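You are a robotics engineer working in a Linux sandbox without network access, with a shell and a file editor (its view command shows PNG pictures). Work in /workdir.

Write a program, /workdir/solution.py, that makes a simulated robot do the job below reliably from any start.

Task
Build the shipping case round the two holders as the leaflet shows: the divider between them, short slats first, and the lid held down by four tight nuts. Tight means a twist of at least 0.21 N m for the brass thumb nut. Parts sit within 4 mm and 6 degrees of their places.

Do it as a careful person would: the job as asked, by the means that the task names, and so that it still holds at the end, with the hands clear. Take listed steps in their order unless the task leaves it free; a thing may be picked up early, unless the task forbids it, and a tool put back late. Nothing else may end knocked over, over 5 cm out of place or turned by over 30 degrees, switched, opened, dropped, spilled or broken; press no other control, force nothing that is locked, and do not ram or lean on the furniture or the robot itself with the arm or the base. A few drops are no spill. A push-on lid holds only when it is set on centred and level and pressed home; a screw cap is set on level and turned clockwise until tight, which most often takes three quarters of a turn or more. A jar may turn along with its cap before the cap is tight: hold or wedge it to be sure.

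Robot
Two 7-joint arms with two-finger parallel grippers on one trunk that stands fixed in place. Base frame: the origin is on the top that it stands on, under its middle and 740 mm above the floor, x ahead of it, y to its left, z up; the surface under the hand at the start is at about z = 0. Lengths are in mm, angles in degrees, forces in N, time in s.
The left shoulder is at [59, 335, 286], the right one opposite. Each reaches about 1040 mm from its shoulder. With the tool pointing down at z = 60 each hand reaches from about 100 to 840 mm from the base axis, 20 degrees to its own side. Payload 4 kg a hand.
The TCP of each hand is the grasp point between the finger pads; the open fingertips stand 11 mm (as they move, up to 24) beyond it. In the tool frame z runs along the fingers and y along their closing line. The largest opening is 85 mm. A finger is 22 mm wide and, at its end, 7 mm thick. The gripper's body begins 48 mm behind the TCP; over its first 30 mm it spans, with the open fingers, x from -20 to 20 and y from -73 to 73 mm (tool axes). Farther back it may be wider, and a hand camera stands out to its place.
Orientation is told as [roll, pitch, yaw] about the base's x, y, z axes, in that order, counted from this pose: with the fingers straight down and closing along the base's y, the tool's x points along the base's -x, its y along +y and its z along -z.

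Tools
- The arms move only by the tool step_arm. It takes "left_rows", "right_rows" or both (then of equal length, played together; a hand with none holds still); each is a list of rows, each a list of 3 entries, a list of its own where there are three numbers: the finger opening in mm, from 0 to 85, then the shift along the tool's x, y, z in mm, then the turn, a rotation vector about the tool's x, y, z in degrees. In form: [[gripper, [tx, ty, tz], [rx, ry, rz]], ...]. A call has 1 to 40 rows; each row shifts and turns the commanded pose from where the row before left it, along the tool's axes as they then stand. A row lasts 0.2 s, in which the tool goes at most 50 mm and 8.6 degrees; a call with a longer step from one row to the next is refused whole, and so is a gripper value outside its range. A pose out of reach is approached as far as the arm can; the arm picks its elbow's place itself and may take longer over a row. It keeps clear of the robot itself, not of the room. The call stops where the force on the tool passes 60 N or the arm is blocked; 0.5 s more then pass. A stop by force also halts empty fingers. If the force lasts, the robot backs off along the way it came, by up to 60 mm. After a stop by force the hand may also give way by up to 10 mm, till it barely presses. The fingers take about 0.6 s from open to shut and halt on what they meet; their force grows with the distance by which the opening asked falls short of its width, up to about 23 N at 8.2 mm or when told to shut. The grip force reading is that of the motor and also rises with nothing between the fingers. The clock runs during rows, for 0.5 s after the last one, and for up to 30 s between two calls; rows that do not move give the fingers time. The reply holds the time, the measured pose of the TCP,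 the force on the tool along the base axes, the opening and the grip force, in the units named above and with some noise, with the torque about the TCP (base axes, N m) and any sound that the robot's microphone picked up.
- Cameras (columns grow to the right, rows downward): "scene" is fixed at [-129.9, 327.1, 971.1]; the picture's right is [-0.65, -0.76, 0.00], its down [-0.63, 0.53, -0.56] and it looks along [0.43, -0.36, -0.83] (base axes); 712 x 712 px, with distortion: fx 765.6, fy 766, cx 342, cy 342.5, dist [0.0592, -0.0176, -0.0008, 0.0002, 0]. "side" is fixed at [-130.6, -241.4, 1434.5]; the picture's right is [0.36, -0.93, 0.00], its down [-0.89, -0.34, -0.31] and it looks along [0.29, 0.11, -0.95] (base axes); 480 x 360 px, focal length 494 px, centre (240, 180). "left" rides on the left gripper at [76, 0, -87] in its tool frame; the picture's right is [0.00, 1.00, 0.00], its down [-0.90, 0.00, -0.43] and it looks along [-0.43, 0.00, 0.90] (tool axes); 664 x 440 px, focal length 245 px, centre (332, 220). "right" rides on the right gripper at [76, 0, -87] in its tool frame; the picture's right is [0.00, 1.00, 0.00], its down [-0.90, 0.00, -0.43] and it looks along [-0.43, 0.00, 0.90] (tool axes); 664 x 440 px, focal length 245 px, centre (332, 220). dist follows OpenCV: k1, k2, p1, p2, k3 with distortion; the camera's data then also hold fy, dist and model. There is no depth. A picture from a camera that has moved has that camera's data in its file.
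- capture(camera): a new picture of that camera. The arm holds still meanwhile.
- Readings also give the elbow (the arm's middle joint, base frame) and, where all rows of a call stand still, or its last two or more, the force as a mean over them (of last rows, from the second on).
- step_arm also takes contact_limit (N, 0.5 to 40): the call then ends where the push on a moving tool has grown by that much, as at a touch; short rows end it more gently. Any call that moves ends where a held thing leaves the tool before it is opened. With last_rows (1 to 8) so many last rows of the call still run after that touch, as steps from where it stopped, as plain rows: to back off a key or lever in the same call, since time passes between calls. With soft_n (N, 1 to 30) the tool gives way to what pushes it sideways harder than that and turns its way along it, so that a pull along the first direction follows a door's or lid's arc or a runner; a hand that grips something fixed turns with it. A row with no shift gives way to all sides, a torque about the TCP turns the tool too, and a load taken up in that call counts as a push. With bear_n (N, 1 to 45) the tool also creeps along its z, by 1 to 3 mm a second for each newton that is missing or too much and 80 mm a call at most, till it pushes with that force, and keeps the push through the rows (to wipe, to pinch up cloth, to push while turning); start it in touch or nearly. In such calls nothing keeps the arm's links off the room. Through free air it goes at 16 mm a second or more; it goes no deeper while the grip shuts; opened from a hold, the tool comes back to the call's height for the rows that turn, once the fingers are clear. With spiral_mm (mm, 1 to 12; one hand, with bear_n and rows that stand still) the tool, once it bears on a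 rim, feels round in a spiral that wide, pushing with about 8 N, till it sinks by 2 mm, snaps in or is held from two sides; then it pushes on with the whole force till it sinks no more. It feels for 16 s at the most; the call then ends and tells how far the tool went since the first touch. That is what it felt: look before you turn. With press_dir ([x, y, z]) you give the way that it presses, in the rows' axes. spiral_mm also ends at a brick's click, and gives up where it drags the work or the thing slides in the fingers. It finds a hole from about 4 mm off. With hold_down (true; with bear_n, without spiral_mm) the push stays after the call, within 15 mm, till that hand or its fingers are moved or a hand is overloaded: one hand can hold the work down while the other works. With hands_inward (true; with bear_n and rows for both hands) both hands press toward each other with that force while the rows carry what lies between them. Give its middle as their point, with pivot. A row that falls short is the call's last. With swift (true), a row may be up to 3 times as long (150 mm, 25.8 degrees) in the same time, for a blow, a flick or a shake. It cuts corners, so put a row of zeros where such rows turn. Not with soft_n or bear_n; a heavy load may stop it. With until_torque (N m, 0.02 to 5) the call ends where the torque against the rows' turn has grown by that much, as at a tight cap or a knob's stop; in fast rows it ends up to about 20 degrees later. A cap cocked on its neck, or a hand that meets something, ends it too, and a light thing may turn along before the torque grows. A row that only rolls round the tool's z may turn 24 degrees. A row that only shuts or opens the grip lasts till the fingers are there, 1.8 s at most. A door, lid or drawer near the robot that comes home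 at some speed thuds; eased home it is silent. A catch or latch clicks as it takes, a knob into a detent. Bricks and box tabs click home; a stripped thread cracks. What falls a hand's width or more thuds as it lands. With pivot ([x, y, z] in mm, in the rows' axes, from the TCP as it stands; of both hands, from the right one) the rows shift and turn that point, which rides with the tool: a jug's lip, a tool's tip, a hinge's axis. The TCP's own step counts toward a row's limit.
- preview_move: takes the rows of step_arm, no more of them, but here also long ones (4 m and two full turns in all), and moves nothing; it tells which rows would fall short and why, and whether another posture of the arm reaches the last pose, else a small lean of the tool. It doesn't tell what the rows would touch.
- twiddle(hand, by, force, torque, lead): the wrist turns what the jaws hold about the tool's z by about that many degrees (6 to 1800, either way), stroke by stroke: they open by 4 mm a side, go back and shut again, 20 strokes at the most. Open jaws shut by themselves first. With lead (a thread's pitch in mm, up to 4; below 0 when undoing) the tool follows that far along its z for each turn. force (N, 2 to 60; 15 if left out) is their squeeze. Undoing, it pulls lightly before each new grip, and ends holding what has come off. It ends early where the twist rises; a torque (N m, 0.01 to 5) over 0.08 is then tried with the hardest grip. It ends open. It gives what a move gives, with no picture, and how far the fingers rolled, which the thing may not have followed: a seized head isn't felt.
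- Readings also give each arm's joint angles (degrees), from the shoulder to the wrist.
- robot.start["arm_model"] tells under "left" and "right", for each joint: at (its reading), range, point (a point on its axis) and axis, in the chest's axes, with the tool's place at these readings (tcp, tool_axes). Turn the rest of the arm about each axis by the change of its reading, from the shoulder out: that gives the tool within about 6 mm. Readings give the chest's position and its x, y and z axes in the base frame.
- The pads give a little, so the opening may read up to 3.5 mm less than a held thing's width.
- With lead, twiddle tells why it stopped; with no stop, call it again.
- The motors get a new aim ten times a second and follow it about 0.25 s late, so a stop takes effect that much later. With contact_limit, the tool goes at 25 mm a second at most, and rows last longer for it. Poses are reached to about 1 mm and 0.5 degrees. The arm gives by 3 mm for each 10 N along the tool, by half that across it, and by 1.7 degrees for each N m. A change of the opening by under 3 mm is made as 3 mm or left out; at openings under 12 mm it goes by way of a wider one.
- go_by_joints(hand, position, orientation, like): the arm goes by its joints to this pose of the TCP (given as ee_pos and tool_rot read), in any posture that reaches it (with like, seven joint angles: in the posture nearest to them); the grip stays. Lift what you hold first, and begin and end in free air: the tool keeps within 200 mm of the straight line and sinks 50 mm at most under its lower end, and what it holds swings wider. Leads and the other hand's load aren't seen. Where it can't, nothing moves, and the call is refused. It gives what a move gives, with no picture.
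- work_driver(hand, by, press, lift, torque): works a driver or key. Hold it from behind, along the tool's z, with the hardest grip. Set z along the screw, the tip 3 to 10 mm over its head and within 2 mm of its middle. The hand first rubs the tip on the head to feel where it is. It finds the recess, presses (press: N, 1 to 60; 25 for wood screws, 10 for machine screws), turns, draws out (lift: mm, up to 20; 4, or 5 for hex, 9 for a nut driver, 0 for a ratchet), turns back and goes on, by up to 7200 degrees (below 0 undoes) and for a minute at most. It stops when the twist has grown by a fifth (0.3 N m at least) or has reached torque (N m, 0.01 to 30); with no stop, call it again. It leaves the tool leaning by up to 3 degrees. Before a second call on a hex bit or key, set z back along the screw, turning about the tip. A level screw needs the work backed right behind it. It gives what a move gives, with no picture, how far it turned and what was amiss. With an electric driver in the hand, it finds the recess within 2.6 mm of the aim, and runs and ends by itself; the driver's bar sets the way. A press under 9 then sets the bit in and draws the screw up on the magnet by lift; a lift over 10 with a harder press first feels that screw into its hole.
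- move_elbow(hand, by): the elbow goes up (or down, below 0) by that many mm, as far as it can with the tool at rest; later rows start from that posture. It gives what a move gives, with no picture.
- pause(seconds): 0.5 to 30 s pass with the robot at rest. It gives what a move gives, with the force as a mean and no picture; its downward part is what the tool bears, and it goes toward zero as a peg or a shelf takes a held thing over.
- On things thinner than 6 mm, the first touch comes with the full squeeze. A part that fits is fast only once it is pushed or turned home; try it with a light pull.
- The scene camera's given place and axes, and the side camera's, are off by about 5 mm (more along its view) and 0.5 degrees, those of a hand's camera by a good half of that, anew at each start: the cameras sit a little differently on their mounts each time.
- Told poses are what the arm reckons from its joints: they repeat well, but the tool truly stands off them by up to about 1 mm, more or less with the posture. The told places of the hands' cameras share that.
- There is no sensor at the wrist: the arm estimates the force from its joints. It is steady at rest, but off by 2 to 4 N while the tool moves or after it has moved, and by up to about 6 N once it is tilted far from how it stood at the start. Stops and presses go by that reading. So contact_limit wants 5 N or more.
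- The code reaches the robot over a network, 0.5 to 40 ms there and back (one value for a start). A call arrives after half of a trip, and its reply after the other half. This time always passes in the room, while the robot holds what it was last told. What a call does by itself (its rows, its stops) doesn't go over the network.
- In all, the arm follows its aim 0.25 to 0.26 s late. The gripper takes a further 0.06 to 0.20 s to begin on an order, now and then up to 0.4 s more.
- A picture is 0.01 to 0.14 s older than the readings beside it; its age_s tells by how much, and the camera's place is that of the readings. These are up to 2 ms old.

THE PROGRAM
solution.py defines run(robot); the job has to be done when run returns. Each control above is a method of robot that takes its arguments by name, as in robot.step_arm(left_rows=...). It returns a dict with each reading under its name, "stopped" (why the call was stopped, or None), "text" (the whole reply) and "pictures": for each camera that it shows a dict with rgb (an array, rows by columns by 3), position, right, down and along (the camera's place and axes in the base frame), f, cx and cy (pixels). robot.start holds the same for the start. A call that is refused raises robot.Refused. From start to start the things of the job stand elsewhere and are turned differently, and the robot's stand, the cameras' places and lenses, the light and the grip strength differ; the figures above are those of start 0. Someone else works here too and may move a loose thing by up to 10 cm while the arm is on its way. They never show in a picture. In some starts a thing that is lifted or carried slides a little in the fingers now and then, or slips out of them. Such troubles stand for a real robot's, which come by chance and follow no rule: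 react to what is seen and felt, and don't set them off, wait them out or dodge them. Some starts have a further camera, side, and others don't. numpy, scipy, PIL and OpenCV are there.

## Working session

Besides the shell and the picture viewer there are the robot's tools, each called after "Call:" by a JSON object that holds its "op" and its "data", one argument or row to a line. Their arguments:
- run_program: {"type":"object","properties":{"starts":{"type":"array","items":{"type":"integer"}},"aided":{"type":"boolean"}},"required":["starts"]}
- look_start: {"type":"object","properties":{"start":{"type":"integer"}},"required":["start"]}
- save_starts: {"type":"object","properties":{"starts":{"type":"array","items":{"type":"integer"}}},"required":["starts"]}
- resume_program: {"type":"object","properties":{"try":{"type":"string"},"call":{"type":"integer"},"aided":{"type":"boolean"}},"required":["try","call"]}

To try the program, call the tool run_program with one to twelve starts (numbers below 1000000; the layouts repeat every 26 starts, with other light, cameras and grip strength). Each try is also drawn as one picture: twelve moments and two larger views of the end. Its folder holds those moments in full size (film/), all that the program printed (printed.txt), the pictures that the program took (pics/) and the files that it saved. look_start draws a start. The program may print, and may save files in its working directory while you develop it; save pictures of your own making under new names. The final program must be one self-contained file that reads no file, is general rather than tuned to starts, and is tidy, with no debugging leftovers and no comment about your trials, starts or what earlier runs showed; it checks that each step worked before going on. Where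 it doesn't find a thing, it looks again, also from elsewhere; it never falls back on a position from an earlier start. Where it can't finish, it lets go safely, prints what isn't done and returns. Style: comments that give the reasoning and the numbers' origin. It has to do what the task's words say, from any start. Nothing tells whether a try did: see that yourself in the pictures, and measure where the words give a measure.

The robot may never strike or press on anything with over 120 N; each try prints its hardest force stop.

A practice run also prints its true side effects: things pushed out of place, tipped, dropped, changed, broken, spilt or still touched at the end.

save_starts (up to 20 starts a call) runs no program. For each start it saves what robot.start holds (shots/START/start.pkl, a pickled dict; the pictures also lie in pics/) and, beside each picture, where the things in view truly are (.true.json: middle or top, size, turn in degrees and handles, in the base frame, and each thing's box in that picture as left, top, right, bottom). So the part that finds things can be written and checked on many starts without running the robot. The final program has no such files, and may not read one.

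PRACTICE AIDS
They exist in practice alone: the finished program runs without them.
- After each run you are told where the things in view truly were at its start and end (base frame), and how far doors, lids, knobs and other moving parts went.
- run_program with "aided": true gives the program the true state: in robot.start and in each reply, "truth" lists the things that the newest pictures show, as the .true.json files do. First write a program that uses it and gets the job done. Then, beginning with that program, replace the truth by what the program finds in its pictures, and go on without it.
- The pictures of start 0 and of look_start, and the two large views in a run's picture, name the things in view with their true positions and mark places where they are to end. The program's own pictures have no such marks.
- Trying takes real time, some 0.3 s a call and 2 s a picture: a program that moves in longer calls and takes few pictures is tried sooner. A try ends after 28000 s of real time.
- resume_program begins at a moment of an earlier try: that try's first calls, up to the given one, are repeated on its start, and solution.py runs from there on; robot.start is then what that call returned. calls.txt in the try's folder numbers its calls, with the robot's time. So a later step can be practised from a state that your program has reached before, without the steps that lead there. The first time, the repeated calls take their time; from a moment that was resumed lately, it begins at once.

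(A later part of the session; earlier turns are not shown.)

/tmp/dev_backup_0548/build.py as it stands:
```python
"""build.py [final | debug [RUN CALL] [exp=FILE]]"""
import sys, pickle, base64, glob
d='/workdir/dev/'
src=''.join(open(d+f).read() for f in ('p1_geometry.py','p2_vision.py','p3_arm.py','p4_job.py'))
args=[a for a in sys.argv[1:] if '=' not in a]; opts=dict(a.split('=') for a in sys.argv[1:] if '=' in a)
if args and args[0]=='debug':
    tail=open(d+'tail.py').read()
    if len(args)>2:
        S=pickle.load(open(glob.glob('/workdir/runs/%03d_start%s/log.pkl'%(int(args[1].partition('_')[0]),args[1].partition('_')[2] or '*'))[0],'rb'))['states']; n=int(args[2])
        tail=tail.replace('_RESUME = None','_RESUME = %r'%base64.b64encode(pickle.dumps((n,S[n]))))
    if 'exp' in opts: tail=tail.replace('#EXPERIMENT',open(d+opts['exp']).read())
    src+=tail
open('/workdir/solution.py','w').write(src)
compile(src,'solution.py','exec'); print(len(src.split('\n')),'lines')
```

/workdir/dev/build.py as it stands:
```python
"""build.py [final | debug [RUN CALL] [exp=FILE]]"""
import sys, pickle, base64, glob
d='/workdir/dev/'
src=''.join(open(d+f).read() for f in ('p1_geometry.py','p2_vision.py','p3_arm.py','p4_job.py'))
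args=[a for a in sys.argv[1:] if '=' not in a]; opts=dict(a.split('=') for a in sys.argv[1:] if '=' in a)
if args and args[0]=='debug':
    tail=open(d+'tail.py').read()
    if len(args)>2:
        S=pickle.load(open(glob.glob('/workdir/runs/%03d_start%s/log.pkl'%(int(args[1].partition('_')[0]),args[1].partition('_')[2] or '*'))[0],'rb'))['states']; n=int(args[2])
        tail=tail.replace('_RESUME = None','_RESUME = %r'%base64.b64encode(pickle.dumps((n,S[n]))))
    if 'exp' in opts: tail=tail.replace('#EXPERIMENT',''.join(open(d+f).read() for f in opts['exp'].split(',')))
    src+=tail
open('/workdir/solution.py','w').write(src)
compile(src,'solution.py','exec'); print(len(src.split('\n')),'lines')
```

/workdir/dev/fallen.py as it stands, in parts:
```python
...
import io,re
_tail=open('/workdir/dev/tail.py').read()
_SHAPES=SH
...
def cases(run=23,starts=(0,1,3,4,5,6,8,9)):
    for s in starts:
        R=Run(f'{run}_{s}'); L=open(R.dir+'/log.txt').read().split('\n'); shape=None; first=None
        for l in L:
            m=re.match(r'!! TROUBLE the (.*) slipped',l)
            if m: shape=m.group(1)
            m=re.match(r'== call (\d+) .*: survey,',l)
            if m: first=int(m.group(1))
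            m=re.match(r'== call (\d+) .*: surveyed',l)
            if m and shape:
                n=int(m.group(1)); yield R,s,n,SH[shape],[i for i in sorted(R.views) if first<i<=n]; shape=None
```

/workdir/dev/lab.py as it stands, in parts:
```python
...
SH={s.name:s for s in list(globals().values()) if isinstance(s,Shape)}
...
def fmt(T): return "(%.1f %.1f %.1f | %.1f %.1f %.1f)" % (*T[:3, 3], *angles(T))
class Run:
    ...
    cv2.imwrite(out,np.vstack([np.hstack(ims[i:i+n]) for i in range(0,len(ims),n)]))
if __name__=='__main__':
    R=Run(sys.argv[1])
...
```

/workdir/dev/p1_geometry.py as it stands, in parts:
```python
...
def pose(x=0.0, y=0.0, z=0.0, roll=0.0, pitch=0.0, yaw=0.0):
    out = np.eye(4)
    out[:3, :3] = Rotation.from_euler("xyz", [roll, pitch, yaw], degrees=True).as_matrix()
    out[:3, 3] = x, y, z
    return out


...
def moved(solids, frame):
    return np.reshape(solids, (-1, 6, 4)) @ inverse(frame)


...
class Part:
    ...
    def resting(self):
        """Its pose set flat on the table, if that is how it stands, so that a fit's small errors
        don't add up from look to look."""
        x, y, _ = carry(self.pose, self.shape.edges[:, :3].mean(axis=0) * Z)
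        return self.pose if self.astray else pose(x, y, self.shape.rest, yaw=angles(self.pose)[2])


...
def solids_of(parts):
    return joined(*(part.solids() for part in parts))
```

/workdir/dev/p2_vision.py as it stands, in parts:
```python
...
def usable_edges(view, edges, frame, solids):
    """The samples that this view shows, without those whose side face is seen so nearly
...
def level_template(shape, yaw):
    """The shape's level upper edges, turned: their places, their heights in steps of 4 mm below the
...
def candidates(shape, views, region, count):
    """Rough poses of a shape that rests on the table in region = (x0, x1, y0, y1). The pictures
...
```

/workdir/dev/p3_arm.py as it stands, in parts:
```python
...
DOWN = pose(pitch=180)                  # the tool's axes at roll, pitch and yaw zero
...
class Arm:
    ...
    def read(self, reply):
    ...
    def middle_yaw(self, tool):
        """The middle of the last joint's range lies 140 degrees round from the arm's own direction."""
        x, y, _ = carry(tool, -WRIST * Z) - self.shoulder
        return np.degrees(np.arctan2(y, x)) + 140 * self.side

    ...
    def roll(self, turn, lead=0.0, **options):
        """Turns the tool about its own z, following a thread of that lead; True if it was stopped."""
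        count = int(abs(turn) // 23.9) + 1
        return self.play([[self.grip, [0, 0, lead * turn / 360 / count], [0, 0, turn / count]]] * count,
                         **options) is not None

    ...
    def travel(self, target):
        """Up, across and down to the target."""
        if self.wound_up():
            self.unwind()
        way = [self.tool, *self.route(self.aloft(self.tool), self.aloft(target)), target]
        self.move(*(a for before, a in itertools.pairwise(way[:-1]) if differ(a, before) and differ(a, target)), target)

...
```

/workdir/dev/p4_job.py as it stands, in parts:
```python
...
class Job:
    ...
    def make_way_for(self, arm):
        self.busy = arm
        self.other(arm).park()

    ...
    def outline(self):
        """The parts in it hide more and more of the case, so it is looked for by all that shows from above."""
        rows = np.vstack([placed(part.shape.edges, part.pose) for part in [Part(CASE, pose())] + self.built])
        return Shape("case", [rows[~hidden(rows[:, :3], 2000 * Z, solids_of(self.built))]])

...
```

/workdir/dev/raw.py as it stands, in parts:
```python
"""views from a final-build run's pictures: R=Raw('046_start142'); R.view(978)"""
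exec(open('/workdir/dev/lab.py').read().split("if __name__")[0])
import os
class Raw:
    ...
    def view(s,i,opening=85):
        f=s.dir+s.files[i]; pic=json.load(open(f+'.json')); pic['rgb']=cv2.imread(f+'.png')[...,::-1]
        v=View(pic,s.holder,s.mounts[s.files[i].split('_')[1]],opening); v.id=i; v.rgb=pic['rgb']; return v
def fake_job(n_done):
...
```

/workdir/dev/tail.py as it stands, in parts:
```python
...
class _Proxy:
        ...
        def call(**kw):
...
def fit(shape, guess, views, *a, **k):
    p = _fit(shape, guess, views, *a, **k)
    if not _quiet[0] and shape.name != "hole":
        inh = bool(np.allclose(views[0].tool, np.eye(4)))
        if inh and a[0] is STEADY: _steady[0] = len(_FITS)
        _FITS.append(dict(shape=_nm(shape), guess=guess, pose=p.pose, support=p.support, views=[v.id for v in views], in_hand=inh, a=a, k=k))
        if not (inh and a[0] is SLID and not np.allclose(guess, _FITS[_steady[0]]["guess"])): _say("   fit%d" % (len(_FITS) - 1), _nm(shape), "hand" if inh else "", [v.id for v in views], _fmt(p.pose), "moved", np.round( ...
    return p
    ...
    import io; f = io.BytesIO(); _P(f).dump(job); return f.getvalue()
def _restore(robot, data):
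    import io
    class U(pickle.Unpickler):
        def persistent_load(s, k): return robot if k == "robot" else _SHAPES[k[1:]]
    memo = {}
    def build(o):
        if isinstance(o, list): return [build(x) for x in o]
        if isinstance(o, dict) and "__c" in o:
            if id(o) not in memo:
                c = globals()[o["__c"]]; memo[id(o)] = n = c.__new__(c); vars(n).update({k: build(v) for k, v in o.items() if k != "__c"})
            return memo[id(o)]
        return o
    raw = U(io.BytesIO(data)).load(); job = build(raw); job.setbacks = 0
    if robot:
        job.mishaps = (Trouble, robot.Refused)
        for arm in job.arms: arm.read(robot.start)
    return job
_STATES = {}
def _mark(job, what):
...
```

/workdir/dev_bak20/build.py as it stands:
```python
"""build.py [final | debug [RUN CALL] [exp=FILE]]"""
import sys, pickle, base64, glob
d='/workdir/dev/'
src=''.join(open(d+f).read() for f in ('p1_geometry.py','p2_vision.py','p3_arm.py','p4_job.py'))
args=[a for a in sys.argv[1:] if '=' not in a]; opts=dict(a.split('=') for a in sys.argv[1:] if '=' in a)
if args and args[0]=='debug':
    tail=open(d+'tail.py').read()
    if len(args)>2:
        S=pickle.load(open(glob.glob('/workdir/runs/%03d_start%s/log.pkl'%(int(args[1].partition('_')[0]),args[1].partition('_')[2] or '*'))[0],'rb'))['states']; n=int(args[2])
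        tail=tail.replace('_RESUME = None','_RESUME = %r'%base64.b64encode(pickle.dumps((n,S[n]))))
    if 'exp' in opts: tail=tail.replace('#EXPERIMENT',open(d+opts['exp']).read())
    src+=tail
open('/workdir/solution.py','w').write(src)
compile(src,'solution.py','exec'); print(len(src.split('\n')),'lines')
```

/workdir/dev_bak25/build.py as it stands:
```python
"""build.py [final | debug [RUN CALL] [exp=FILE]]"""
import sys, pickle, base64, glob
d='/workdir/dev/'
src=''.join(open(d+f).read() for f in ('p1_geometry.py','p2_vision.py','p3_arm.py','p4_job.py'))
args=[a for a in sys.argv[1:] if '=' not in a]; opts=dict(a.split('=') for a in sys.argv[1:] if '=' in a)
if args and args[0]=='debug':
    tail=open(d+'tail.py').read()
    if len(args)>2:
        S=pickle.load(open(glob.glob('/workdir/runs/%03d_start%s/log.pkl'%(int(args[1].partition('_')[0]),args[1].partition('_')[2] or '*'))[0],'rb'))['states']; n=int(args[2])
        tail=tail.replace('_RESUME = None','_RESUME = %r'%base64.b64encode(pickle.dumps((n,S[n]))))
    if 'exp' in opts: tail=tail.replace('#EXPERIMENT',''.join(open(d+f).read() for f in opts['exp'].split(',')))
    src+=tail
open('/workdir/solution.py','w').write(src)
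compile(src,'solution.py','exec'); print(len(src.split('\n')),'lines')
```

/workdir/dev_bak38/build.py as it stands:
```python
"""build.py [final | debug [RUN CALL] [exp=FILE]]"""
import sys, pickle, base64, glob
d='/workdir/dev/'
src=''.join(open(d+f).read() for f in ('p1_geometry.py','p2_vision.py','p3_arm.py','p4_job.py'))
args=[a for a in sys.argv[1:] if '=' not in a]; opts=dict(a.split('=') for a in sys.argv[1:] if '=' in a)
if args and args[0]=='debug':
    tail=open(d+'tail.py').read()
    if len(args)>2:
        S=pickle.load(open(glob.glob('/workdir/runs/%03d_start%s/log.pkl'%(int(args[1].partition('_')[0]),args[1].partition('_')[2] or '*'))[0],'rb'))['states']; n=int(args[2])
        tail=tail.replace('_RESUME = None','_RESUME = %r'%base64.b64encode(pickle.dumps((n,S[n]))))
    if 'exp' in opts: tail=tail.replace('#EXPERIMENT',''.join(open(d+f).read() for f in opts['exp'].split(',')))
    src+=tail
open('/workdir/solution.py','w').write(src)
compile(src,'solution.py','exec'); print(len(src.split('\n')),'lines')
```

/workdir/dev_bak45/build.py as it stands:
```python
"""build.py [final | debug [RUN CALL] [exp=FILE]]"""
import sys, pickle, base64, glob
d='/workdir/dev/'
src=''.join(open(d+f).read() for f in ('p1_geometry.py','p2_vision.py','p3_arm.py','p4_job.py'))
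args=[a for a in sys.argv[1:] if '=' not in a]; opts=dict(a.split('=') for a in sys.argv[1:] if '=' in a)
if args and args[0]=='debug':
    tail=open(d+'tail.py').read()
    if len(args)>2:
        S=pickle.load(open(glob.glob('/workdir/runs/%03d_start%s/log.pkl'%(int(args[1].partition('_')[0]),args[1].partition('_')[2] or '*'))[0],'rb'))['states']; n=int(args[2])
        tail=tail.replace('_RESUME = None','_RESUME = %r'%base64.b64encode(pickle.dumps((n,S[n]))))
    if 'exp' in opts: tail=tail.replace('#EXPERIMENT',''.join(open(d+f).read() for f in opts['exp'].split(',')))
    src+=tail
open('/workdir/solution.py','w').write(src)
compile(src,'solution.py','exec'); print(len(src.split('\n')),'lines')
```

```bash
cd /workdir && for d in runs/039_* runs/040_* runs/038_start130 runs/036_start100 runs/04[345]_*; do echo "== $(basename $d) $(tail -1 $d/printed.txt | cut -c1-80)"; grep -E "dropping near|astray divider|detect divider|   plan" $d/log.txt | cut -c1-170 | awk '!s[substr($0,1,14)]++ || /plan/' | head -7; done
```

```text
== 039_start0 end: real 276 s, robot 279 s, 158 calls, 24 steps left
   detect divider 0.1s
   plan 0.2s cost 1.6 left divider  (467.1 180.8 6.0 | -0.1 0.0 76.2) tool (466.8 180.9 144.0 | -0.1 0.0 76.2) w6 o26   
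~~ dropping near (467.4 181.4 331.9 | 0.1 -0.0 75.9)
   astray divider 14.7s (453.0 140.6 7.0 | -84.7 4.5 -178.0)s0.84
== 039_start1 end: real 331 s, robot 355 s, 197 calls, 24 steps left
   detect divider 0.3s
   plan 0.4s cost 1.1 left divider  (467.9 260.5 6.2 | -0.1 0.1 93.2) tool (467.6 260.6 144.2 | -0.1 0.1 93.2) w6 o26   
~~ dropping near (467.3 260.9 237.9 | -0.3 -0.0 93.2)
   astray divider 17.5s (611.8 281.7 3.3 | 79.6 -0.2 -86.6)s0.72
   plan 4.7s cost 6.0 left divider ASTRAY (611.8 281.7 3.3 | 79.6 -0.2 -86.6) tool (503.0 327.3 35.4 | 46.2 -10.4 -176.6) w20 o26 MEET (420.0 65.1 361.2 | 0.0 -47.8 -90.0
   plan 1.3s cost 6.0 left divider ASTRAY (611.0 279.0 2.9 | -79.2 0.2 95.2) tool (483.5 319.6 39.3 | 46.2 -10.8 -174.8) w20 o28 MEET (420.0 53.9 373.1 | 0.0 -49.3 -90.0)
   plan 1.4s cost 6.6 left divider ASTRAY (611.4 277.1 3.3 | -79.1 -0.4 97.0) tool (482.8 313.5 40.3 | 45.6 -10.9 -172.9) w20 o40 MEET (420.0 53.9 373.1 | 0.0 -49.3 -90.0
== 039_start2 end: real 348 s, robot 378 s, 196 calls, 24 steps left
   detect divider 0.1s
   plan 0.1s cost 1.0 left divider  (455.1 351.1 5.7 | 0.1 -0.1 90.2) tool (455.2 350.9 143.7 | 0.1 -0.1 90.2) w6 o26   
~~ dropping near (455.8 350.6 331.9 | 0.1 -0.1 89.7)
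   astray divider 14.4s (458.3 305.9 49.4 | -1.2 -82.5 89.5)s0.93
   plan 8.0s cost 3.1 left divider ASTRAY (458.3 305.9 49.4 | -1.2 -82.5 89.5) tool (456.4 242.1 71.9 | 0.2 -22.5 -91.8) w6 o26 MEET (420.0 67.2 311.3 | -0.0 -49.2 -90.0)
   plan 0.0s cost 0.7 left divider ASTRAY (420.6 204.7 10.1 | -14.6 -1.0 179.7) tool (422.7 169.9 143.6 | -15.3 16.4 175.0) w6 o26   
   plan 3.9s cost 3.6 left divider ASTRAY (457.0 308.3 50.2 | -1.3 -82.9 89.4) tool (456.6 298.2 66.1 | 0.2 -7.1 -91.9) w6 o26 MEET (420.0 109.7 276.4 | 0.0 -36.7 -90.0)(
== 039_start3 end: real 268 s, robot 240 s, 138 calls, 23 steps left
   detect divider 0.3s
   plan 0.1s cost 1.2 left divider  (470.7 264.3 4.8 | 0.0 0.0 104.6) tool (470.7 264.4 142.8 | 0.0 0.0 104.6) w6 o26   
~~ dropping near (472.0 265.0 284.9 | 0.1 0.1 104.5)
   astray divider 13.1s (434.7 323.8 29.6 | -89.8 0.3 63.5)s0.79
   plan 4.7s cost 5.8 left divider ASTRAY (434.7 323.8 29.6 | -89.8 0.3 63.5) tool (395.3 401.6 42.3 | 46.3 -0.2 153.5) w20 o40 MEET (420.0 92.3 336.7 | -0.0 44.6 90.0)(4
== 039_start4 end: real 250 s, robot 232 s, 135 calls, 23 steps left
   detect divider 0.1s
   plan 0.5s cost 1.3 left divider  (515.8 219.3 6.0 | -0.1 0.1 114.8) tool (515.5 219.4 144.0 | -0.1 0.1 114.8) w6 o26   
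~~ dropping near (515.1 220.1 331.2 | 0.1 0.3 115.1)
   astray divider 17.8s (466.1 270.5 29.3 | -89.9 -0.0 82.3)s0.78
   plan 17.8s cost 5.2 left divider ASTRAY (466.1 270.5 29.3 | -89.9 -0.0 82.3) tool (461.9 328.3 39.2 | 58.0 -0.1 172.3) w15 o35 MEET (420.0 53.9 373.1 | 0.0 49.3 90.0)(
== 039_start5 end: real 248 s, robot 232 s, 136 calls, 23 steps left
   detect divider 0.2s
   plan 0.4s cost 1.1 left divider  (479.5 254.3 6.3 | 0.0 -0.1 68.7) tool (479.5 254.1 144.3 | 0.0 -0.1 68.7) w6 o26   
~~ dropping near (479.5 254.5 331.8 | 0.0 -0.0 68.6)
   astray divider 21.1s (497.7 315.3 18.5 | 89.9 -18.9 -135.8)s0.80
   plan 10.4s cost 4.9 left divider ASTRAY (497.7 315.3 18.5 | 89.9 -18.9 -135.8) tool (453.2 288.7 46.1 | -39.1 -0.1 134.2) w15 o35 MEET (420.0 53.9 373.1 | 0.0 49.3 90.
== 039_start6 end: real 215 s, robot 194 s, 106 calls, 24 steps left
   detect divider 0.2s
   plan 0.2s cost 1.1 left divider  (459.8 262.6 5.6 | 0.0 -0.1 92.1) tool (459.9 262.3 143.6 | 0.0 -0.1 92.1) w6 o26   
~~ dropping near (460.0 263.2 354.8 | 0.1 -0.1 91.9)
   astray divider 14.9s (498.1 179.1 37.6 | -74.2 44.6 -162.3)s0.75
   plan 4.9s cost 6.1 left divider ASTRAY (498.1 179.1 37.6 | -74.2 44.6 -162.3) tool (480.0 33.6 48.6 | -30.2 44.6 -162.3) w20 o26  PRY 
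== 039_start7 end: real 201 s, robot 184 s, 120 calls, 23 steps left
   detect divider 0.2s
   plan 0.2s cost 1.3 left divider  (459.2 202.8 5.8 | -0.1 0.1 86.1) tool (458.9 203.0 143.8 | -0.1 0.1 86.1) w6 o26   
~~ dropping near (458.7 204.1 355.2 | -0.4 0.0 86.1)
   plan 0.6s cost 1.9 left divider  (460.8 205.9 5.6 | 0.1 0.0 86.1) tool (461.1 205.9 143.6 | -0.1 -0.0 -93.9) w6 o26   
== 040_start10 end: real 244 s, robot 226 s, 138 calls, 23 steps left
   detect divider 0.2s
   plan 0.1s cost 1.6 left divider  (432.3 94.8 6.0 | -0.0 -0.0 105.3) tool (432.3 94.7 144.0 | -0.0 -0.0 105.3) w6 o26   
~~ dropping near (424.5 44.7 358.5 | -0.1 0.1 124.1)
   astray divider 13.3s (325.1 53.9 29.7 | -89.7 -0.3 24.1)s0.77
   plan 1.8s cost 6.8 left divider ASTRAY (325.1 53.9 29.7 | -89.7 -0.3 24.1) tool (354.3 99.8 44.8 | 34.7 -0.3 114.2) w28 o41 MEET (420.0 65.1 361.2 | -0.0 47.8 90.0)(42
== 040_start11 end: real 227 s, robot 224 s, 138 calls, 23 steps left
   detect divider 0.1s
   plan 0.1s cost 1.6 left divider  (449.5 134.9 6.5 | -0.0 0.0 88.8) tool (449.4 135.0 144.5 | -0.0 0.0 88.8) w6 o26   
~~ dropping near (433.2 57.6 359.7 | 0.1 0.1 117.7)
   astray divider 17.9s (360.7 67.4 29.6 | -89.8 -0.3 25.3)s0.75
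   plan 7.6s cost 7.2 left divider ASTRAY (360.7 67.4 29.6 | -89.8 -0.3 25.3) tool (314.3 58.8 44.1 | -35.3 -0.2 115.3) w28 o36 MEET (420.0 53.9 373.1 | 0.0 49.3 90.0)(42
== 040_start12 end: real 285 s, robot 277 s, 164 calls, 24 steps left
   detect divider 0.1s
   plan 0.1s cost 1.1 left divider  (473.4 237.9 6.2 | -0.1 -0.0 89.2) tool (473.1 237.9 144.2 | -0.1 -0.0 89.2) w6 o26   
~~ dropping near (488.8 186.2 357.7 | -0.1 -0.1 68.8)
   astray divider 13.9s (489.4 184.1 2.3 | -32.1 0.1 -108.8)s0.74
== 040_start13 end: real 333 s, robot 355 s, 188 calls, 24 steps left
   detect divider 0.1s
   plan 0.1s cost 1.3 left divider  (457.3 127.5 5.8 | -0.1 -0.1 101.1) tool (457.2 127.2 143.8 | -0.1 -0.1 101.1) w6 o26   
~~ dropping near (401.3 2.4 364.8 | 0.1 -0.1 152.3)
   astray divider 16.5s (318.2 -132.3 22.8 | -89.7 -24.6 -8.2)s0.78
   plan 17.9s cost 5.0 right divider ASTRAY (318.2 -132.3 22.8 | -89.7 -24.6 -8.2) tool (375.0 -69.9 55.7 | -33.4 0.3 -98.1) w15 o35 MEET (420.0 -92.3 336.7 | 0.0 44.6 -9
   plan 5.9s cost 5.3 right divider ASTRAY (318.1 -132.7 22.6 | 89.8 24.6 171.9) tool (372.1 -89.9 55.3 | -33.4 0.2 -98.0) w15 o28 MEET (420.0 -78.3 348.7 | 0.0 -46.1 90.
   plan 6.5s cost 5.6 right divider ASTRAY (318.3 -132.0 23.1 | -89.6 -24.6 -8.1) tool (369.4 -68.6 56.7 | -21.4 0.3 -97.9) w20 o40 MEET (420.0 -92.3 336.7 | 0.0 44.6 -90
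== 040_start14 end: real 312 s, robot 304 s, 166 calls, 24 steps left
   detect divider 0.2s
   plan 0.3s cost 1.0 left divider  (460.3 358.4 6.5 | 0.0 0.0 101.5) tool (460.3 358.5 144.5 | 0.0 0.0 101.5) w6 o26   
~~ dropping near (480.4 242.7 360.1 | 0.0 0.2 129.0)
   astray divider 19.5s (497.5 220.6 21.2 | 35.3 -22.4 70.6)s0.78
== 040_start15 end: real 351 s, robot 344 s, 187 calls, 24 steps left
   detect divider 0.1s
   plan 0.2s cost 1.7 left divider  (508.4 163.6 6.2 | -0.2 -0.0 79.5) tool (508.0 163.7 144.2 | -0.2 -0.0 79.5) w6 o26   
~~ dropping near (510.3 98.9 358.7 | 0.0 -0.1 59.8)
   astray divider 15.8s (405.4 -6.4 34.0 | 89.9 39.1 134.2)s0.77
   plan 12.6s cost 5.7 right divider ASTRAY (405.4 -6.4 34.0 | 89.9 39.1 134.2) tool (492.4 33.2 76.7 | -6.9 0.0 -135.8) w20 o33 MEET (420.0 -78.3 348.7 | 0.0 46.1 -90.0)
   plan 11.9s cost 6.4 right divider ASTRAY (405.5 -6.5 33.3 | 89.7 38.5 134.1) tool (436.8 -21.7 75.7 | -7.5 0.2 -135.7) w20 o26 MEET (420.0 -53.9 373.1 | 0.0 -49.3 90.0
   plan 6.0s cost 6.5 left divider ASTRAY (405.6 -6.6 33.2 | 89.8 38.4 134.2) tool (492.8 32.7 75.7 | 7.6 -0.2 44.3) w20 o28 MEET (420.0 78.3 348.7 | 0.0 -46.1 -90.0)(420
== 040_start8 end: real 207 s, robot 211 s, 123 calls, 23 steps left
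   detect divider 0.1s
   plan 0.1s cost 1.1 left divider  (467.1 263.4 5.5 | 0.1 -0.1 85.8) tool (467.2 263.1 143.5 | 0.1 -0.1 85.8) w6 o26   
~~ dropping near (468.0 262.4 238.5 | -0.1 -0.2 85.6)
   astray divider 21.1s (530.5 222.1 18.8 | -84.1 6.9 35.3)s0.80
   plan 9.3s cost 3.0 left divider ASTRAY (530.5 222.1 18.8 | -84.1 6.9 35.3) tool (478.5 362.8 39.2 | 52.1 -6.9 -144.7) w15 o28  PRY 
== 040_start9 end: real 365 s, robot 402 s, 202 calls, 24 steps left
   detect divider 0.1s
   plan 0.1s cost 1.1 left divider  (538.0 340.0 6.0 | -0.3 0.0 120.4) tool (537.4 339.7 144.0 | -0.3 0.0 120.4) w6 o26   
~~ dropping near (390.5 61.9 369.0 | 0.2 -0.1 180.0)
   astray divider 14.2s (189.7 -4.1 10.4 | -88.0 -0.0 -89.3)s0.87
   plan 0.5s cost 19.4 right divider ASTRAY (189.4 -3.8 10.5 | -87.9 -0.1 -89.6) tool (330.5 -38.8 32.7 | -32.9 -0.1 -89.6) w20 o26  PRY 
   plan 1.1s cost 8.2 left divider ASTRAY (189.4 -3.6 9.0 | 89.0 -7.9 90.7) tool (316.5 52.5 33.4 | -38.1 -1.0 0.6) w15 o21 MEET (420.0 57.9 376.0 | 0.0 -49.7 -90.0)(420.
== 038_start130 end: real 756 s, robot 542 s, 266 calls, 24 steps left
   detect divider 0.3s
   plan 0.0s cost 1.6 left divider  (466.5 182.0 5.7 | 0.1 -0.0 76.3) tool (466.7 181.8 143.7 | 0.1 -0.0 76.3) w6 o26 
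   astray divider 6.0s (469.0 195.1 26.9 | -88.0 0.9 76.0)s0.83
== 036_start100 end: real 2139 s, robot 1377 s, 947 calls, 0 steps left
   detect divider 1.1s
   plan 0.2s cost 1.0 left divider  (481.3 317.3 5.9 | 0.1 -0.0 72.3) tool (481.5 317.2 143.9 | 0.1 -0.0 72.3) w6 o26 
   plan 0.0s cost 1.5 left divider  (476.7 302.0 5.9 | 0.0 -0.1 71.8) tool (476.7 301.8 143.9 | 0.0 -0.1 71.8) w6 o26 
   plan 0.2s cost 1.3 right holder  (421.1 -172.8 -0.7 | 0.1 -0.1 16.3) tool (410.9 -139.0 139.3 | 3.8 15.1 -162.7) w8 o28 
   plan 0.1s cost 0.8 right holder  (421.6 -316.3 -0.4 | 0.1 -0.0 1.8) tool (422.6 -352.1 139.6 | -3.9 0.0 -178.2) w8 o28 
   plan 0.4s cost 1.0 right short slat  (255.0 -155.5 -0.2 | 0.1 0.1 176.8) tool (259.6 -155.7 29.5 | -0.2 19.9 -3.2) w18 o38 
   plan 0.3s cost 1.1 right short slat  (271.5 -298.6 0.3 | -0.1 0.1 176.1) tool (276.1 -299.0 30.0 | 0.1 19.9 -3.9) w18 o31 
== 043_start30 end: real 292 s, robot 384 s, 295 calls, 17 steps left
   detect divider 0.1s
   plan 0.1s cost 1.3 left divider  (514.7 220.7 5.7 | -0.1 -0.1 114.9) tool (514.5 220.4 143.7 | -0.1 -0.1 114.9) w6 o26   
   plan 0.1s cost 1.2 right holder  (407.6 -235.2 -0.4 | 0.2 0.0 2.2) tool (406.3 -200.1 139.7 | -3.6 0.0 2.2) w8 o28   
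   plan 0.1s cost 0.8 right holder  (400.8 -404.7 -0.7 | -0.2 0.0 165.0) tool (391.4 -439.5 139.2 | -4.0 0.0 165.0) w8 o28   
   plan 0.2s cost 1.4 right short slat  (240.1 -255.0 -0.1 | -0.3 0.0 3.0) tool (244.8 -254.6 29.6 | -0.3 20.0 2.9) w18 o31   
   plan 0.2s cost 1.9 right short slat  (205.1 -301.3 -0.1 | -0.0 -0.0 1.7) tool (211.3 -301.1 29.7 | -0.0 27.0 1.7) w18 o31   
   plan 0.2s cost 1.7 right short slat  (206.7 -344.7 -0.0 | 0.0 -0.0 4.4) tool (212.9 -344.2 29.7 | 0.1 27.0 4.4) w18 o38   
== 043_start31 end: real 252 s, robot 322 s, 255 calls, 17 steps left
   detect divider 0.1s
   plan 0.1s cost 1.1 left divider  (477.8 255.9 5.8 | 0.2 -0.1 68.9) tool (478.2 255.6 143.8 | 0.2 -0.1 68.9) w6 o26   
   plan 0.1s cost 1.2 right holder  (505.4 -378.6 -0.5 | -0.0 0.0 179.8) tool (505.4 -343.1 139.5 | 3.9 15.0 -179.2) w8 o28   
   plan 0.0s cost 1.0 right holder  (411.4 -218.4 -0.6 | -0.1 -0.0 73.2) tool (377.1 -208.1 139.4 | 3.9 0.0 -106.8) w8 o28   
   plan 0.3s cost 1.1 right short slat  (222.2 -173.0 -0.2 | -0.2 -0.1 11.7) tool (226.7 -172.0 29.5 | -0.2 19.9 11.6) w18 o38   
   plan 0.2s cost 1.1 right short slat  (250.9 -258.1 0.0 | -0.1 -0.1 1.3) tool (255.5 -257.9 29.7 | -0.2 19.9 1.3) w18 o31   
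   plan 0.3s cost 1.1 left long slat  (306.0 177.8 -0.3 | -0.1 0.0 179.5) tool (310.6 177.7 29.3 | 0.1 20.0 -0.5) w18 o31   
== 044_start13 end: real 122 s, robot 161 s, 91 calls, 24 steps left
   detect divider 0.1s
   plan 0.1s cost 1.3 left divider  (457.4 127.4 5.5 | 0.0 -0.0 101.1) tool (457.4 127.3 143.5 | 0.0 -0.0 101.1) w6 o26   
   astray divider 5.7s (499.2 576.6 2.8 | -90.0 -0.3 -179.9)s0.82
== 045_start13 end: real 191 s, robot 330 s, 214 calls, 24 steps left
   detect divider 0.1s
   astray divider 5.9s (460.6 537.3 3.0 | -90.0 -0.3 -179.4)s0.83
```

```bash
cd /workdir && cat > dev/e14.py <<'E'
def experiment(job):
    for arm in job.arms:
        job.make_way_for(arm)
        for x, y in ((343, 112), (467, 112), (335, 215), (343, 0), (467, 215)):
            tool = pose(x, y * arm.side, 250) @ DOWN
            mid = arm.middle_yaw(tool)
            arm.travel(pose(x, y * arm.side, 250, yaw=mid - arm.side * 157) @ DOWN)
            out = []
            for k in range(10):
                out.append(np.round(arm.joints)[[0, 2, 6]].astype(int).tolist()); arm.roll(-23.8 * arm.side)
            print(arm.name, x, y, out)
            arm.roll(238 * arm.side)
            out = []
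            for k in range(6):
                t = arm.robot.t
                arm.roll(-143 * arm.side * (-1) ** k); out.append((np.round(arm.joints)[[0, 2, 6]].astype(int).tolist(), round(arm.robot.t - t, 1)))
            print("   strokes", out)
E
python3 dev/build.py debug exp=e14.py
```

```text
2048 lines
```

Call:
{"op": "run_program", "data": {
  "starts": [0]
}}

```text
start 0: the program ran to its end; ended at 297 s after 182 calls; force stops 0; side effects: none; picture: runs/049_start0/film.png
truly, at the start (base frame, mm): case floor middle [405.0, -110.0, 99.0], turned -90.0 degrees; short slat middle [205.0, -292.0, 14.0], turned -1.0 degrees; short slat middle [253.0, -347.0, 14.0], turned -5.0 degrees; long slat middle [268.0, 67.0, 14.0], turned 3.0 degrees; long slat middle [286.0, 114.0, 14.0], turned 4.0 degrees; short slat middle [203.0, -402.0, 14.0], turned 2.0 degrees; short slat middle [236.0, -457.0, 14.0], turned 0.0 degrees; long slat middle [287.0, 173.0, 14.0], turned 3.0 degrees; long slat middle [267.0, 223.0, 14.0], turned -5.0 degrees; short slat middle [251.0, -497.0, 14.0], turned -3.0 degrees; short slat middle [219.0, -556.0, 14.0], turned 4.0 degrees; long slat middle [286.0, 276.0, 14.0], turned 3.0 degrees; long slat middle [319.0, 362.0, 14.0], turned 21.0 degrees; waxed holder middle [407.0, -343.0, 79.0], turned -84.0 degrees; waxed holder middle [484.0, -476.0, 79.0], turned -85.0 degrees; card divider middle [467.0, 181.0, 76.0], turned -104.0 degrees
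truly, at the end (base frame, mm): case floor middle [405.0, -110.0, 99.0], turned -90.0 degrees; short slat middle [205.0, -292.0, 14.0], turned -1.0 degrees; short slat middle [253.0, -347.0, 14.0], turned -5.0 degrees; long slat middle [268.0, 67.0, 14.0], turned 3.0 degrees; long slat middle [286.0, 114.0, 14.0], turned 4.0 degrees; short slat middle [203.0, -402.0, 14.0], turned 2.0 degrees; short slat middle [236.0, -457.0, 14.0], turned 0.0 degrees; long slat middle [287.0, 173.0, 14.0], turned 3.0 degrees; long slat middle [267.0, 223.0, 14.0], turned -5.0 degrees; short slat middle [251.0, -497.0, 14.0], turned -3.0 degrees; short slat middle [219.0, -556.0, 14.0], turned 4.0 degrees; long slat middle [286.0, 276.0, 14.0], turned 3.0 degrees; long slat middle [319.0, 362.0, 14.0], turned 21.0 degrees; waxed holder middle [407.0, -343.0, 79.0], turned -84.0 degrees; waxed holder middle [484.0, -476.0, 79.0], turned -85.0 degrees; card divider middle [467.0, 181.0, 76.0], turned -104.0 degrees
39], [-43, -76, 133], [-30, -58, 118], [-18, -43, 98], [-5, -30, 76], [8, -15, 53], [22, 0, 31], [23, 0, 6], [24, 1, -17]]
   strokes [([-25, -52, 48], 2.3), ([-37, -108, 138], 2.6), ([-26, -52, 48], 2.3), ([-37, -108, 138], 2.4), ([-26, -52, 48], 2.4), ([-36, -109, 136], 2.4)]
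right 343 0 [[6, -93, 148], [6, -78, 134], [11, -61, 122], [20, -43, 108], [32, -25, 92], [44, -7, 76], [56, 10, 58], [69, 28, 41], [81, 46, 24], [91, 65, 11]]
   strokes [([57, 10, 57], 2.2), ([5, -94, 148], 2.3), ([56, 10, 58], 2.2), ([5, -94, 148], 2.3), ([56, 10, 58], 2.5), ([6, -94, 148], 2.4)]
right 467 215 [[-30, -95, 147], [-29, -81, 133], [-25, -65, 120], [-17, -47, 107], [-5, -28, 92], [8, -10, 75], [20, 7, 57], [33, 24, 40], [46, 42, 23], [57, 61, 8]]
   strokes [([20, 6, 57], 3.0), ([-29, -96, 146], 2.6), ([20, 7, 57], 2.3), ([-29, -96, 146], 3.0), ([20, 7, 57], 2.2), ([-30, -96, 146], 2.3)]
left 343 112 [[-17, -80, 162], [-14, -72, 145], [-5, -54, 133], [8, -36, 116], [21, -20, 97], [34, -4, 78], [47, 12, 58], [61, 28, 38], [74, 45, 19], [87, 64, 3]]
   strokes [([36, -2, 54], 2.4), ([-15, -100, 143], 2.5), ([36, -2, 54], 2.3), ([-15, -101, 143], 2.4), ([35, -3, 54], 2.3), ([-15, -101, 142], 2.5)]
left 467 112 [[-12, -91, 151], [-12, -77, 136], [-7, -60, 122], [1, -42, 108], [12, -24, 92], [24, -6, 76], [36, 12, 60], [48, 30, 43], [59, 48, 28], [68, 67, 14]]
   strokes [([37, 12, 59], 2.3), ([-13, -93, 150], 2.4), ([36, 12, 59], 2.2), ([-12, -92, 151], 2.4), ([36, 12, 59], 2.2), ([-12, -92, 150], 2.3)]
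left 335 215 [[-37, -109, 138], [-43, -98, 130], [-45, -85, 124], [-38, -68, 114], [-24, -51, 97], [-11, -36, 76], [1, -23, 53], [12, -10, 31], [27, 5, 8], [28, 5, -16]]
   strokes [([-24, -51, 48], 2.3), ([-36, -111, 136], 2.4), ([-26, -52, 48], 2.3), ([-36, -111, 135], 2.2), ([-26, -52, 48], 2.3), ([-34, -112, 133], 2.3)]
left 343 0 [[6, -96, 146], [6, -82, 132], [9, -65, 119], [18, -47, 106], [29, -29, 91], [41, -11, 74], [54, 6, 56], [66, 24, 40], [78, 42, 23], [89, 61, 8]]
   strokes [([54, 7, 56], 2.3), ([6, -96, 146], 3.0), ([53, 6, 57], 3.0), ([6, -97, 146], 2.4), ([54, 6, 56], 2.2), ([6, -97, 146], 2.4)]
left 467 215 [[-28, -99, 145], [-30, -85, 130], [-26, -69, 118], [-18, -51, 105], [-8, -33, 90], [4, -15, 73], [18, 2, 55], [30, 20, 38], [43, 38, 21], [55, 56, 6]]
   strokes [([18, 2, 55], 2.4), ([-28, -99, 144], 2.4), ([18, 2, 55], 2.3), ([-29, -99, 144], 2.4), ([18, 2, 55], 2.3), ([-29, -100, 144], 2.4)]
end: real 157 s, robot 297 s, 182 calls, 24 steps left
```

```bash
cd /workdir && cat > solution.py <<'E'
def run(robot):
    for k in range(12):
        s = robot.step_arm(right_rows=[[0, [0, 0, 1.25 * 23.4 / 360], [0, 0, 23.4]]])
        print(k, s["right_ee_pos"], s["right_tool_rot"], s["right_ft_force"], s["right_moment"][2], s["right_grip_width"], s["stopped"] or "")
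E
```

```text
(no output)
```

Call:
{"op": "resume_program", "data": {
  "try": "046_start138",
  "call": 803
}}

```text
start 138: the program ran to its end; ended at 1073 s after 12 calls; force stops 0; side effects: cr nut2 is still touched; picture: runs/050_start138/film.png
truly, at the start (base frame, mm): case floor middle [405.0, -10.0, 99.0], turned -90.0 degrees; short slat middle [190.0, -185.0, 14.0], turned 3.0 degrees; short slat middle [225.0, -235.0, 14.0], turned 4.0 degrees; long slat middle [273.0, 165.0, 14.0], turned 12.0 degrees; long slat middle [310.0, 226.0, 14.0], turned 0.0 degrees; short slat middle [230.0, -301.0, 14.0], turned 5.0 degrees; short slat middle [262.0, -345.0, 14.0], turned 0.0 degrees; long slat middle [298.0, 274.0, 14.0], turned -4.0 degrees; long slat middle [282.0, 320.0, 14.0], turned 1.0 degrees; short slat middle [180.0, -391.0, 14.0], turned -7.0 degrees; short slat middle [280.0, -484.0, 14.0], turned 10.0 degrees; long slat middle [276.0, 380.0, 14.0], turned 1.0 degrees; long slat middle [293.0, 468.0, 14.0], turned -5.0 degrees; waxed holder middle [416.0, -251.0, 79.0], turned -86.0 degrees; waxed holder middle [550.0, -376.0, 79.0], turned -116.0 degrees; card divider middle [468.0, 263.0, 76.0], turned -94.0 degrees
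truly, at the end (base frame, mm): case floor middle [405.0, -10.0, 99.0], turned -90.0 degrees; short slat middle [406.0, 93.0, 79.0], turned 180.0 degrees; short slat middle [405.0, 94.0, 26.0], turned 180.0 degrees; long slat middle [467.0, -10.0, 52.0], turned 90.0 degrees; long slat middle [343.0, -9.0, 52.0], turned 90.0 degrees; short slat middle [403.0, -113.0, 79.0], turned 0.0 degrees; short slat middle [405.0, -114.0, 25.0], turned 0.0 degrees; long slat middle [468.0, -11.0, 106.0], turned 90.0 degrees; long slat middle [342.0, -9.0, 106.0], turned 90.0 degrees; short slat middle [404.0, 93.0, 133.0], turned -180.0 degrees; short slat middle [403.0, -113.0, 133.0], turned 0.0 degrees; long slat middle [466.0, -10.0, 160.0], turned 90.0 degrees; long slat middle [343.0, -9.0, 160.0], turned 90.0 degrees; waxed holder middle [406.0, -57.0, 91.0], turned -90.0 degrees; case lid middle [406.0, -11.0, 190.0], turned -90.0 degrees; brass thumb nut middle [545.0, 298.0, 8.0], turned -97.0 degrees
0 [343.1, -113.7, 208.1] [-0.3, -0.5, -59.4] [-0.1, -0.6, 1.0] 0.19 28.1 
1 [342.6, -114.6, 208.1] [-0.2, -0.3, -83.3] [-2.0, -1.7, 0.9] 0.22 25.9 
2 [342.2, -113.2, 207.8] [0.1, -0.6, -106.2] [-2.3, -0.4, 1.2] 0.21 26.8 
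3 [343.3, -111.8, 208.5] [0.2, 0.0, -129.8] [-2.4, 1.4, -0.5] -0.1 27.5 
4 [342.9, -112.4, 208.7] [0.4, 0.2, -152.9] [-0.2, 2.3, -0.1] 0.29 27.2 
5 [343.4, -112.6, 209.1] [0.1, 0.0, -176.7] [-0.3, 1.3, 3.1] -0.13 27.5 
6 [343.7, -113.2, 208.9] [0.3, 0.2, 160.1] [-0.4, 0.9, 1.7] 0.13 27.2 
7 [343.7, -113.7, 208.6] [0.2, 0.4, 136.3] [-0.2, -0.4, 0.9] -0.18 27.5 
8 [343.0, -113.1, 208.7] [0.0, 0.3, 113.6] [-0.4, -1.5, 1.1] 0.32 27.2 
9 [342.9, -112.8, 208.7] [0.1, 0.2, 89.9] [-2.9, -0.7, 2.8] 0.0 27.5 
10 [342.8, -112.4, 208.7] [-0.1, 0.2, 66.8] [-2.3, -0.9, 3.3] 0.17 27.2 
11 [343.2, -112.2, 208.2] [-0.2, -0.1, 43.3] [-0.4, 2.5, 2.0] -0.01 27.2
```

```bash
cd /workdir && python3 dev/build.py && cat > tmp/a142.py <<'E'
exec(open('/workdir/dev/raw.py').read())
R=Raw('046_start142')
job=fake_job(22); whole=job.outline()
for a,b in ((978,1012),(978,994),(1015,1049),(1053,1068),(1075,1091),(1095,1128)):
    vs=[R.view(i) for i in R.ids if a<=i<=b]
    print(a,b)
    for g in candidates(whole, vs, (230, 580, -300, 300), 6):
        guess = g.pose @ pose(yaw=180 * (g.pose[0, 0] < 0))
        p=fit(whole, guess, vs, solids=moved(solids_of(job.built), guess)); print('   ',fmt(g.pose),fmt(p.pose),'%.2f'%p.support)
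p,h,n=level_template(whole,0); print(collections.Counter(h))
E
python3 tmp/a142.py
```

```text
1873 lines
978 1012
    (398.0 12.0 0.0 | 0.0 0.0 0.0) (401.1 11.7 -0.2 | 0.3 -0.9 -0.1) 0.33
    (396.0 -194.0 0.0 | 0.0 0.0 179.2) (395.8 -196.8 -0.4 | -0.1 -0.1 -1.4) 0.38
    (478.0 -212.0 0.0 | 0.0 0.0 40.0) (479.2 -213.0 0.2 | 0.0 -0.1 40.2) 0.42
    (420.0 -206.0 0.0 | 0.0 0.0 130.3) (419.2 -204.8 0.6 | 0.0 -0.0 -50.1) 0.25
    (272.0 12.0 0.0 | 0.0 0.0 1.5) (272.8 10.8 0.7 | -0.2 -0.2 1.4) 0.18
    (496.0 22.0 0.0 | 0.0 0.0 13.3) (496.0 20.8 1.3 | -0.4 0.0 13.6) 0.18
978 994
    (398.0 12.0 0.0 | 0.0 0.0 0.0) (399.1 11.0 -0.1 | 0.0 -0.2 -0.2) 0.33
    (396.0 -194.0 0.0 | 0.0 0.0 179.2) (393.8 -195.3 -0.2 | -0.1 -0.0 -2.3) 0.32
    (414.0 4.0 0.0 | 0.0 0.0 171.8) (412.5 3.5 1.7 | -0.1 0.1 -8.1) 0.20
    (478.0 -212.0 0.0 | 0.0 0.0 40.0) (479.1 -213.0 0.2 | 0.1 -0.0 40.2) 0.44
    (524.0 8.0 0.0 | 0.0 0.0 179.2) (523.8 6.7 -0.1 | -0.0 0.0 -1.1) 0.40
    (420.0 -206.0 0.0 | 0.0 0.0 130.3) (419.0 -205.2 -0.0 | 0.0 -0.0 -50.1) 0.23
1015 1049
    (400.0 12.0 0.0 | 0.0 0.0 0.0) (400.6 10.8 -1.9 | 0.4 -0.1 -1.7) 0.69
    (394.0 -194.0 0.0 | 0.0 0.0 177.7) (392.7 -196.8 -1.0 | -0.2 0.0 -2.6) 0.29
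    (478.0 -212.0 0.0 | 0.0 0.0 40.0) (475.8 -216.0 -1.1 | -0.3 0.1 38.8) 0.30
    (444.0 -144.0 0.0 | 0.0 0.0 94.8) (446.3 -143.3 -0.3 | 0.4 0.0 -84.5) 0.22
    (496.0 22.0 0.0 | 0.0 0.0 13.3) (494.4 21.1 -0.2 | 0.0 0.4 13.0) 0.22
    (358.0 -28.0 0.0 | 0.0 0.0 88.9) (356.5 -28.5 -0.7 | 0.4 0.0 88.5) 0.19
1053 1068
    (400.0 8.0 0.0 | 0.0 0.0 177.7) (400.4 8.5 -0.6 | -0.0 0.1 -1.5) 0.72
    (434.0 -24.0 0.0 | 0.0 0.0 157.0) (434.9 -22.5 0.1 | 0.3 -0.2 -23.5) 0.33
    (396.0 -198.0 0.0 | 0.0 0.0 179.2) (395.9 -199.4 0.5 | -0.4 0.1 -1.0) 0.13
    (360.0 50.0 0.0 | 0.0 0.0 87.4) (360.0 51.3 -0.2 | 0.1 -0.3 88.2) 0.37
    (400.0 -12.0 0.0 | 0.0 0.0 179.2) (399.9 -10.3 -1.1 | 0.2 0.1 -1.2) 0.32
    (358.0 -30.0 0.0 | 0.0 0.0 87.4) (357.1 -31.9 0.6 | 0.2 0.2 88.3) 0.36
1075 1091
    (400.0 8.0 0.0 | 0.0 0.0 0.0) (401.5 8.2 -0.5 | -0.1 -0.2 -1.5) 0.68
    (394.0 -198.0 0.0 | 0.0 0.0 177.7) (395.4 -197.5 -0.1 | 0.0 -0.1 -1.6) 0.19
    (358.0 -32.0 0.0 | 0.0 0.0 88.9) (359.6 -30.0 -0.1 | -0.1 -0.1 88.0) 0.35
    (360.0 50.0 0.0 | 0.0 0.0 87.4) (360.2 50.2 0.1 | 0.1 -0.0 88.6) 0.38
    (434.0 -20.0 0.0 | 0.0 0.0 158.5) (432.5 -19.7 0.3 | 0.2 -0.1 -21.8) 0.34
    (526.0 2.0 0.0 | 0.0 0.0 177.7) (527.9 2.3 -0.1 | -0.2 -0.2 -3.0) 0.42
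1095 1128
    (400.0 12.0 0.0 | 0.0 0.0 0.0) (400.2 10.0 -1.6 | 0.2 0.0 -1.6) 0.63
    (394.0 -194.0 0.0 | 0.0 0.0 177.7) (392.4 -194.6 -0.1 | 0.1 0.0 -3.0) 0.44
    (418.0 2.0 0.0 | 0.0 0.0 168.8) (415.6 1.9 0.4 | -0.2 0.2 -11.4) 0.17
    (524.0 8.0 0.0 | 0.0 0.0 179.2) (523.3 6.2 -0.2 | -0.3 0.2 -1.1) 0.31
    (402.0 40.0 0.0 | 0.0 0.0 177.7) (402.1 40.7 -1.4 | 0.4 -0.3 -2.1) 0.27
    (360.0 -26.0 0.0 | 0.0 0.0 87.4) (359.5 -27.7 0.9 | -0.3 0.3 87.9) 0.21
Counter({np.float64(199.0): 192, np.float64(183.0): 130})
```

```bash
cd /workdir && python3 - <<'E'
import glob,re,collections,numpy as np
d=collections.defaultdict(list)
for f in sorted(glob.glob('runs/0[234]*/log.txt')):
    if int(f[5:8])<23: continue
    n=None
    for l in open(f):
        m=re.match(r'== call.*, (\d+) steps left, next (.*)',l)
        if m: n=m[2]
        m=re.match(r'   case \(.*\) s([\d.]+)',l)
        if m: d[n].append((float(m[1]),f[5:-8]))
for k,v in d.items(): print(k,len(v),np.percentile([a for a,_ in v],[0,5,25,50,100]).round(2),sorted(v)[:4])
E
```

```text
divider 281 [0.58 0.66 0.7  0.73 0.83] [(0.58, '032_start39'), (0.61, '029_start39'), (0.62, '025_start23'), (0.62, '033_start31')]
holder 54 [0.53 0.56 0.62 0.69 0.8 ] [(0.53, '023_start4'), (0.55, '023_start4'), (0.55, '023_start6'), (0.56, '023_start0')]
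short slat 41 [0.56 0.57 0.64 0.68 0.77] [(0.56, '029_start39'), (0.57, '037_start115'), (0.57, '037_start115'), (0.6, '029_start42')]
long slat 38 [0.58 0.62 0.67 0.68 0.76] [(0.58, '029_start39'), (0.58, '036_start101'), (0.63, '025_start7'), (0.63, '038_start126')]
nut 269 [0.5  0.57 0.71 0.75 1.  ] [(0.5, '029_start43'), (0.51, '025_start22'), (0.51, '029_start42'), (0.52, '029_start39')]
lid 10 [0.61 0.62 0.66 0.7  0.82] [(0.61, '037_start118'), (0.64, '029_start43'), (0.65, '025_start2'), (0.67, '037_start119')]
tighten 2 [0.59 0.59 0.6  0.6  0.62] [(0.59, '038_start133'), (0.62, '037_start116')]
```

```bash
cd /workdir && cat dev/ed.py && cat > tmp/fc.py <<'E'
import os,sys,glob,re
exec(open('/workdir/dev/lab.py').read().split("if __name__")[0])
tail=open('/workdir/dev/tail.py').read()
_SHAPES=SH
exec(tail[tail.index('def _restore'):tail.index('_STATES = {}')])
def surveys(name):
    R=Run(name); L=open(R.dir+'/log.txt').read().split('== call ')[1:]
    ns=[int(s.split()[0]) for s in L]
    for s,n,m in zip(L,ns,ns[1:]):
        c=re.search(r'\n   case \((\S+) (\S+) \S+ \| \S+ \S+ (\S+)\) s(\S+)',s)
        if ': survey' in s.split('\n')[0] and c and n in R.states:
            yield R,n,s.split('\n')[0],[i for i in sorted(R.views) if n<i<=m],[float(x) for x in c.groups()]
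if __name__=='__main__':
  for name in sys.argv[1:]:
    for R,n,head,ids,c in surveys(name):
        job=_restore(None,R.states[n]); views=[R.view(i) for i in ids]; whole=job.outline()
        good=[];bad=[]
        for g in candidates(whole, views, (230, 580, -300, 300), 6):
            guess = g.pose @ pose(yaw=180 * (g.pose[0, 0] < 0))
            f=lambda guess,**k: fit(whole, guess, views, solids=moved(solids_of(job.built), guess),**k)
            a=f(guess); b=f(f(guess,reaches=(10,7,4)).resting())
            cnt=sum(len(usable_edges(v,whole.edges,guess,moved(solids_of(job.built), guess))) for v in views)/len(whole.edges)
            (good if np.hypot(*(guess[:2,3]-c[:2]))<10 else bad).append((round(a.support,2),round(b.support,2),round(cnt,1)))
        print(name,n,head.split('next')[1],len(ids),c[3],'good',good,'bad',max(bad),max(bad,key=lambda t:t[1]),flush=True)
E
(python3 tmp/fc.py 36_105 37_115 29_43 > tmp/o1.txt &  python3 tmp/fc.py 38_131 37_121 23_4 29_42 > tmp/o2.txt; wait); cat tmp/o1.txt tmp/o2.txt
```

```text
class Ed:
    def __init__(s,p): s.p='/workdir/dev/'+p; s.s=open(s.p).read()
    def sub(s,a,b):
        assert s.s.count(a)==1,(s.s.count(a),a); s.s=s.s.replace(a,b); return s
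    def between(s,a,b,new):
        i=s.s.index(a); j=s.s.index(b,i) if b else len(s.s); s.s=s.s[:i]+new+s.s[j:]; return s
    def save(s): open(s.p,'w').write(s.s)Traceback (most recent call last):
  File "/workdir/tmp/fc.py", line 16, in <module>
    job=_restore(None,R.states[n]); views=[R.view(i) for i in ids]; whole=job.outline()
                                           ~~~~~~^^^
  File "<string>", line 19, in view
KeyError: 7
Traceback (most recent call last):
  File "/workdir/tmp/fc.py", line 16, in <module>
    job=_restore(None,R.states[n]); views=[R.view(i) for i in ids]; whole=job.outline()
                                           ~~~~~~^^^
  File "<string>", line 19, in view
KeyError: 4
```

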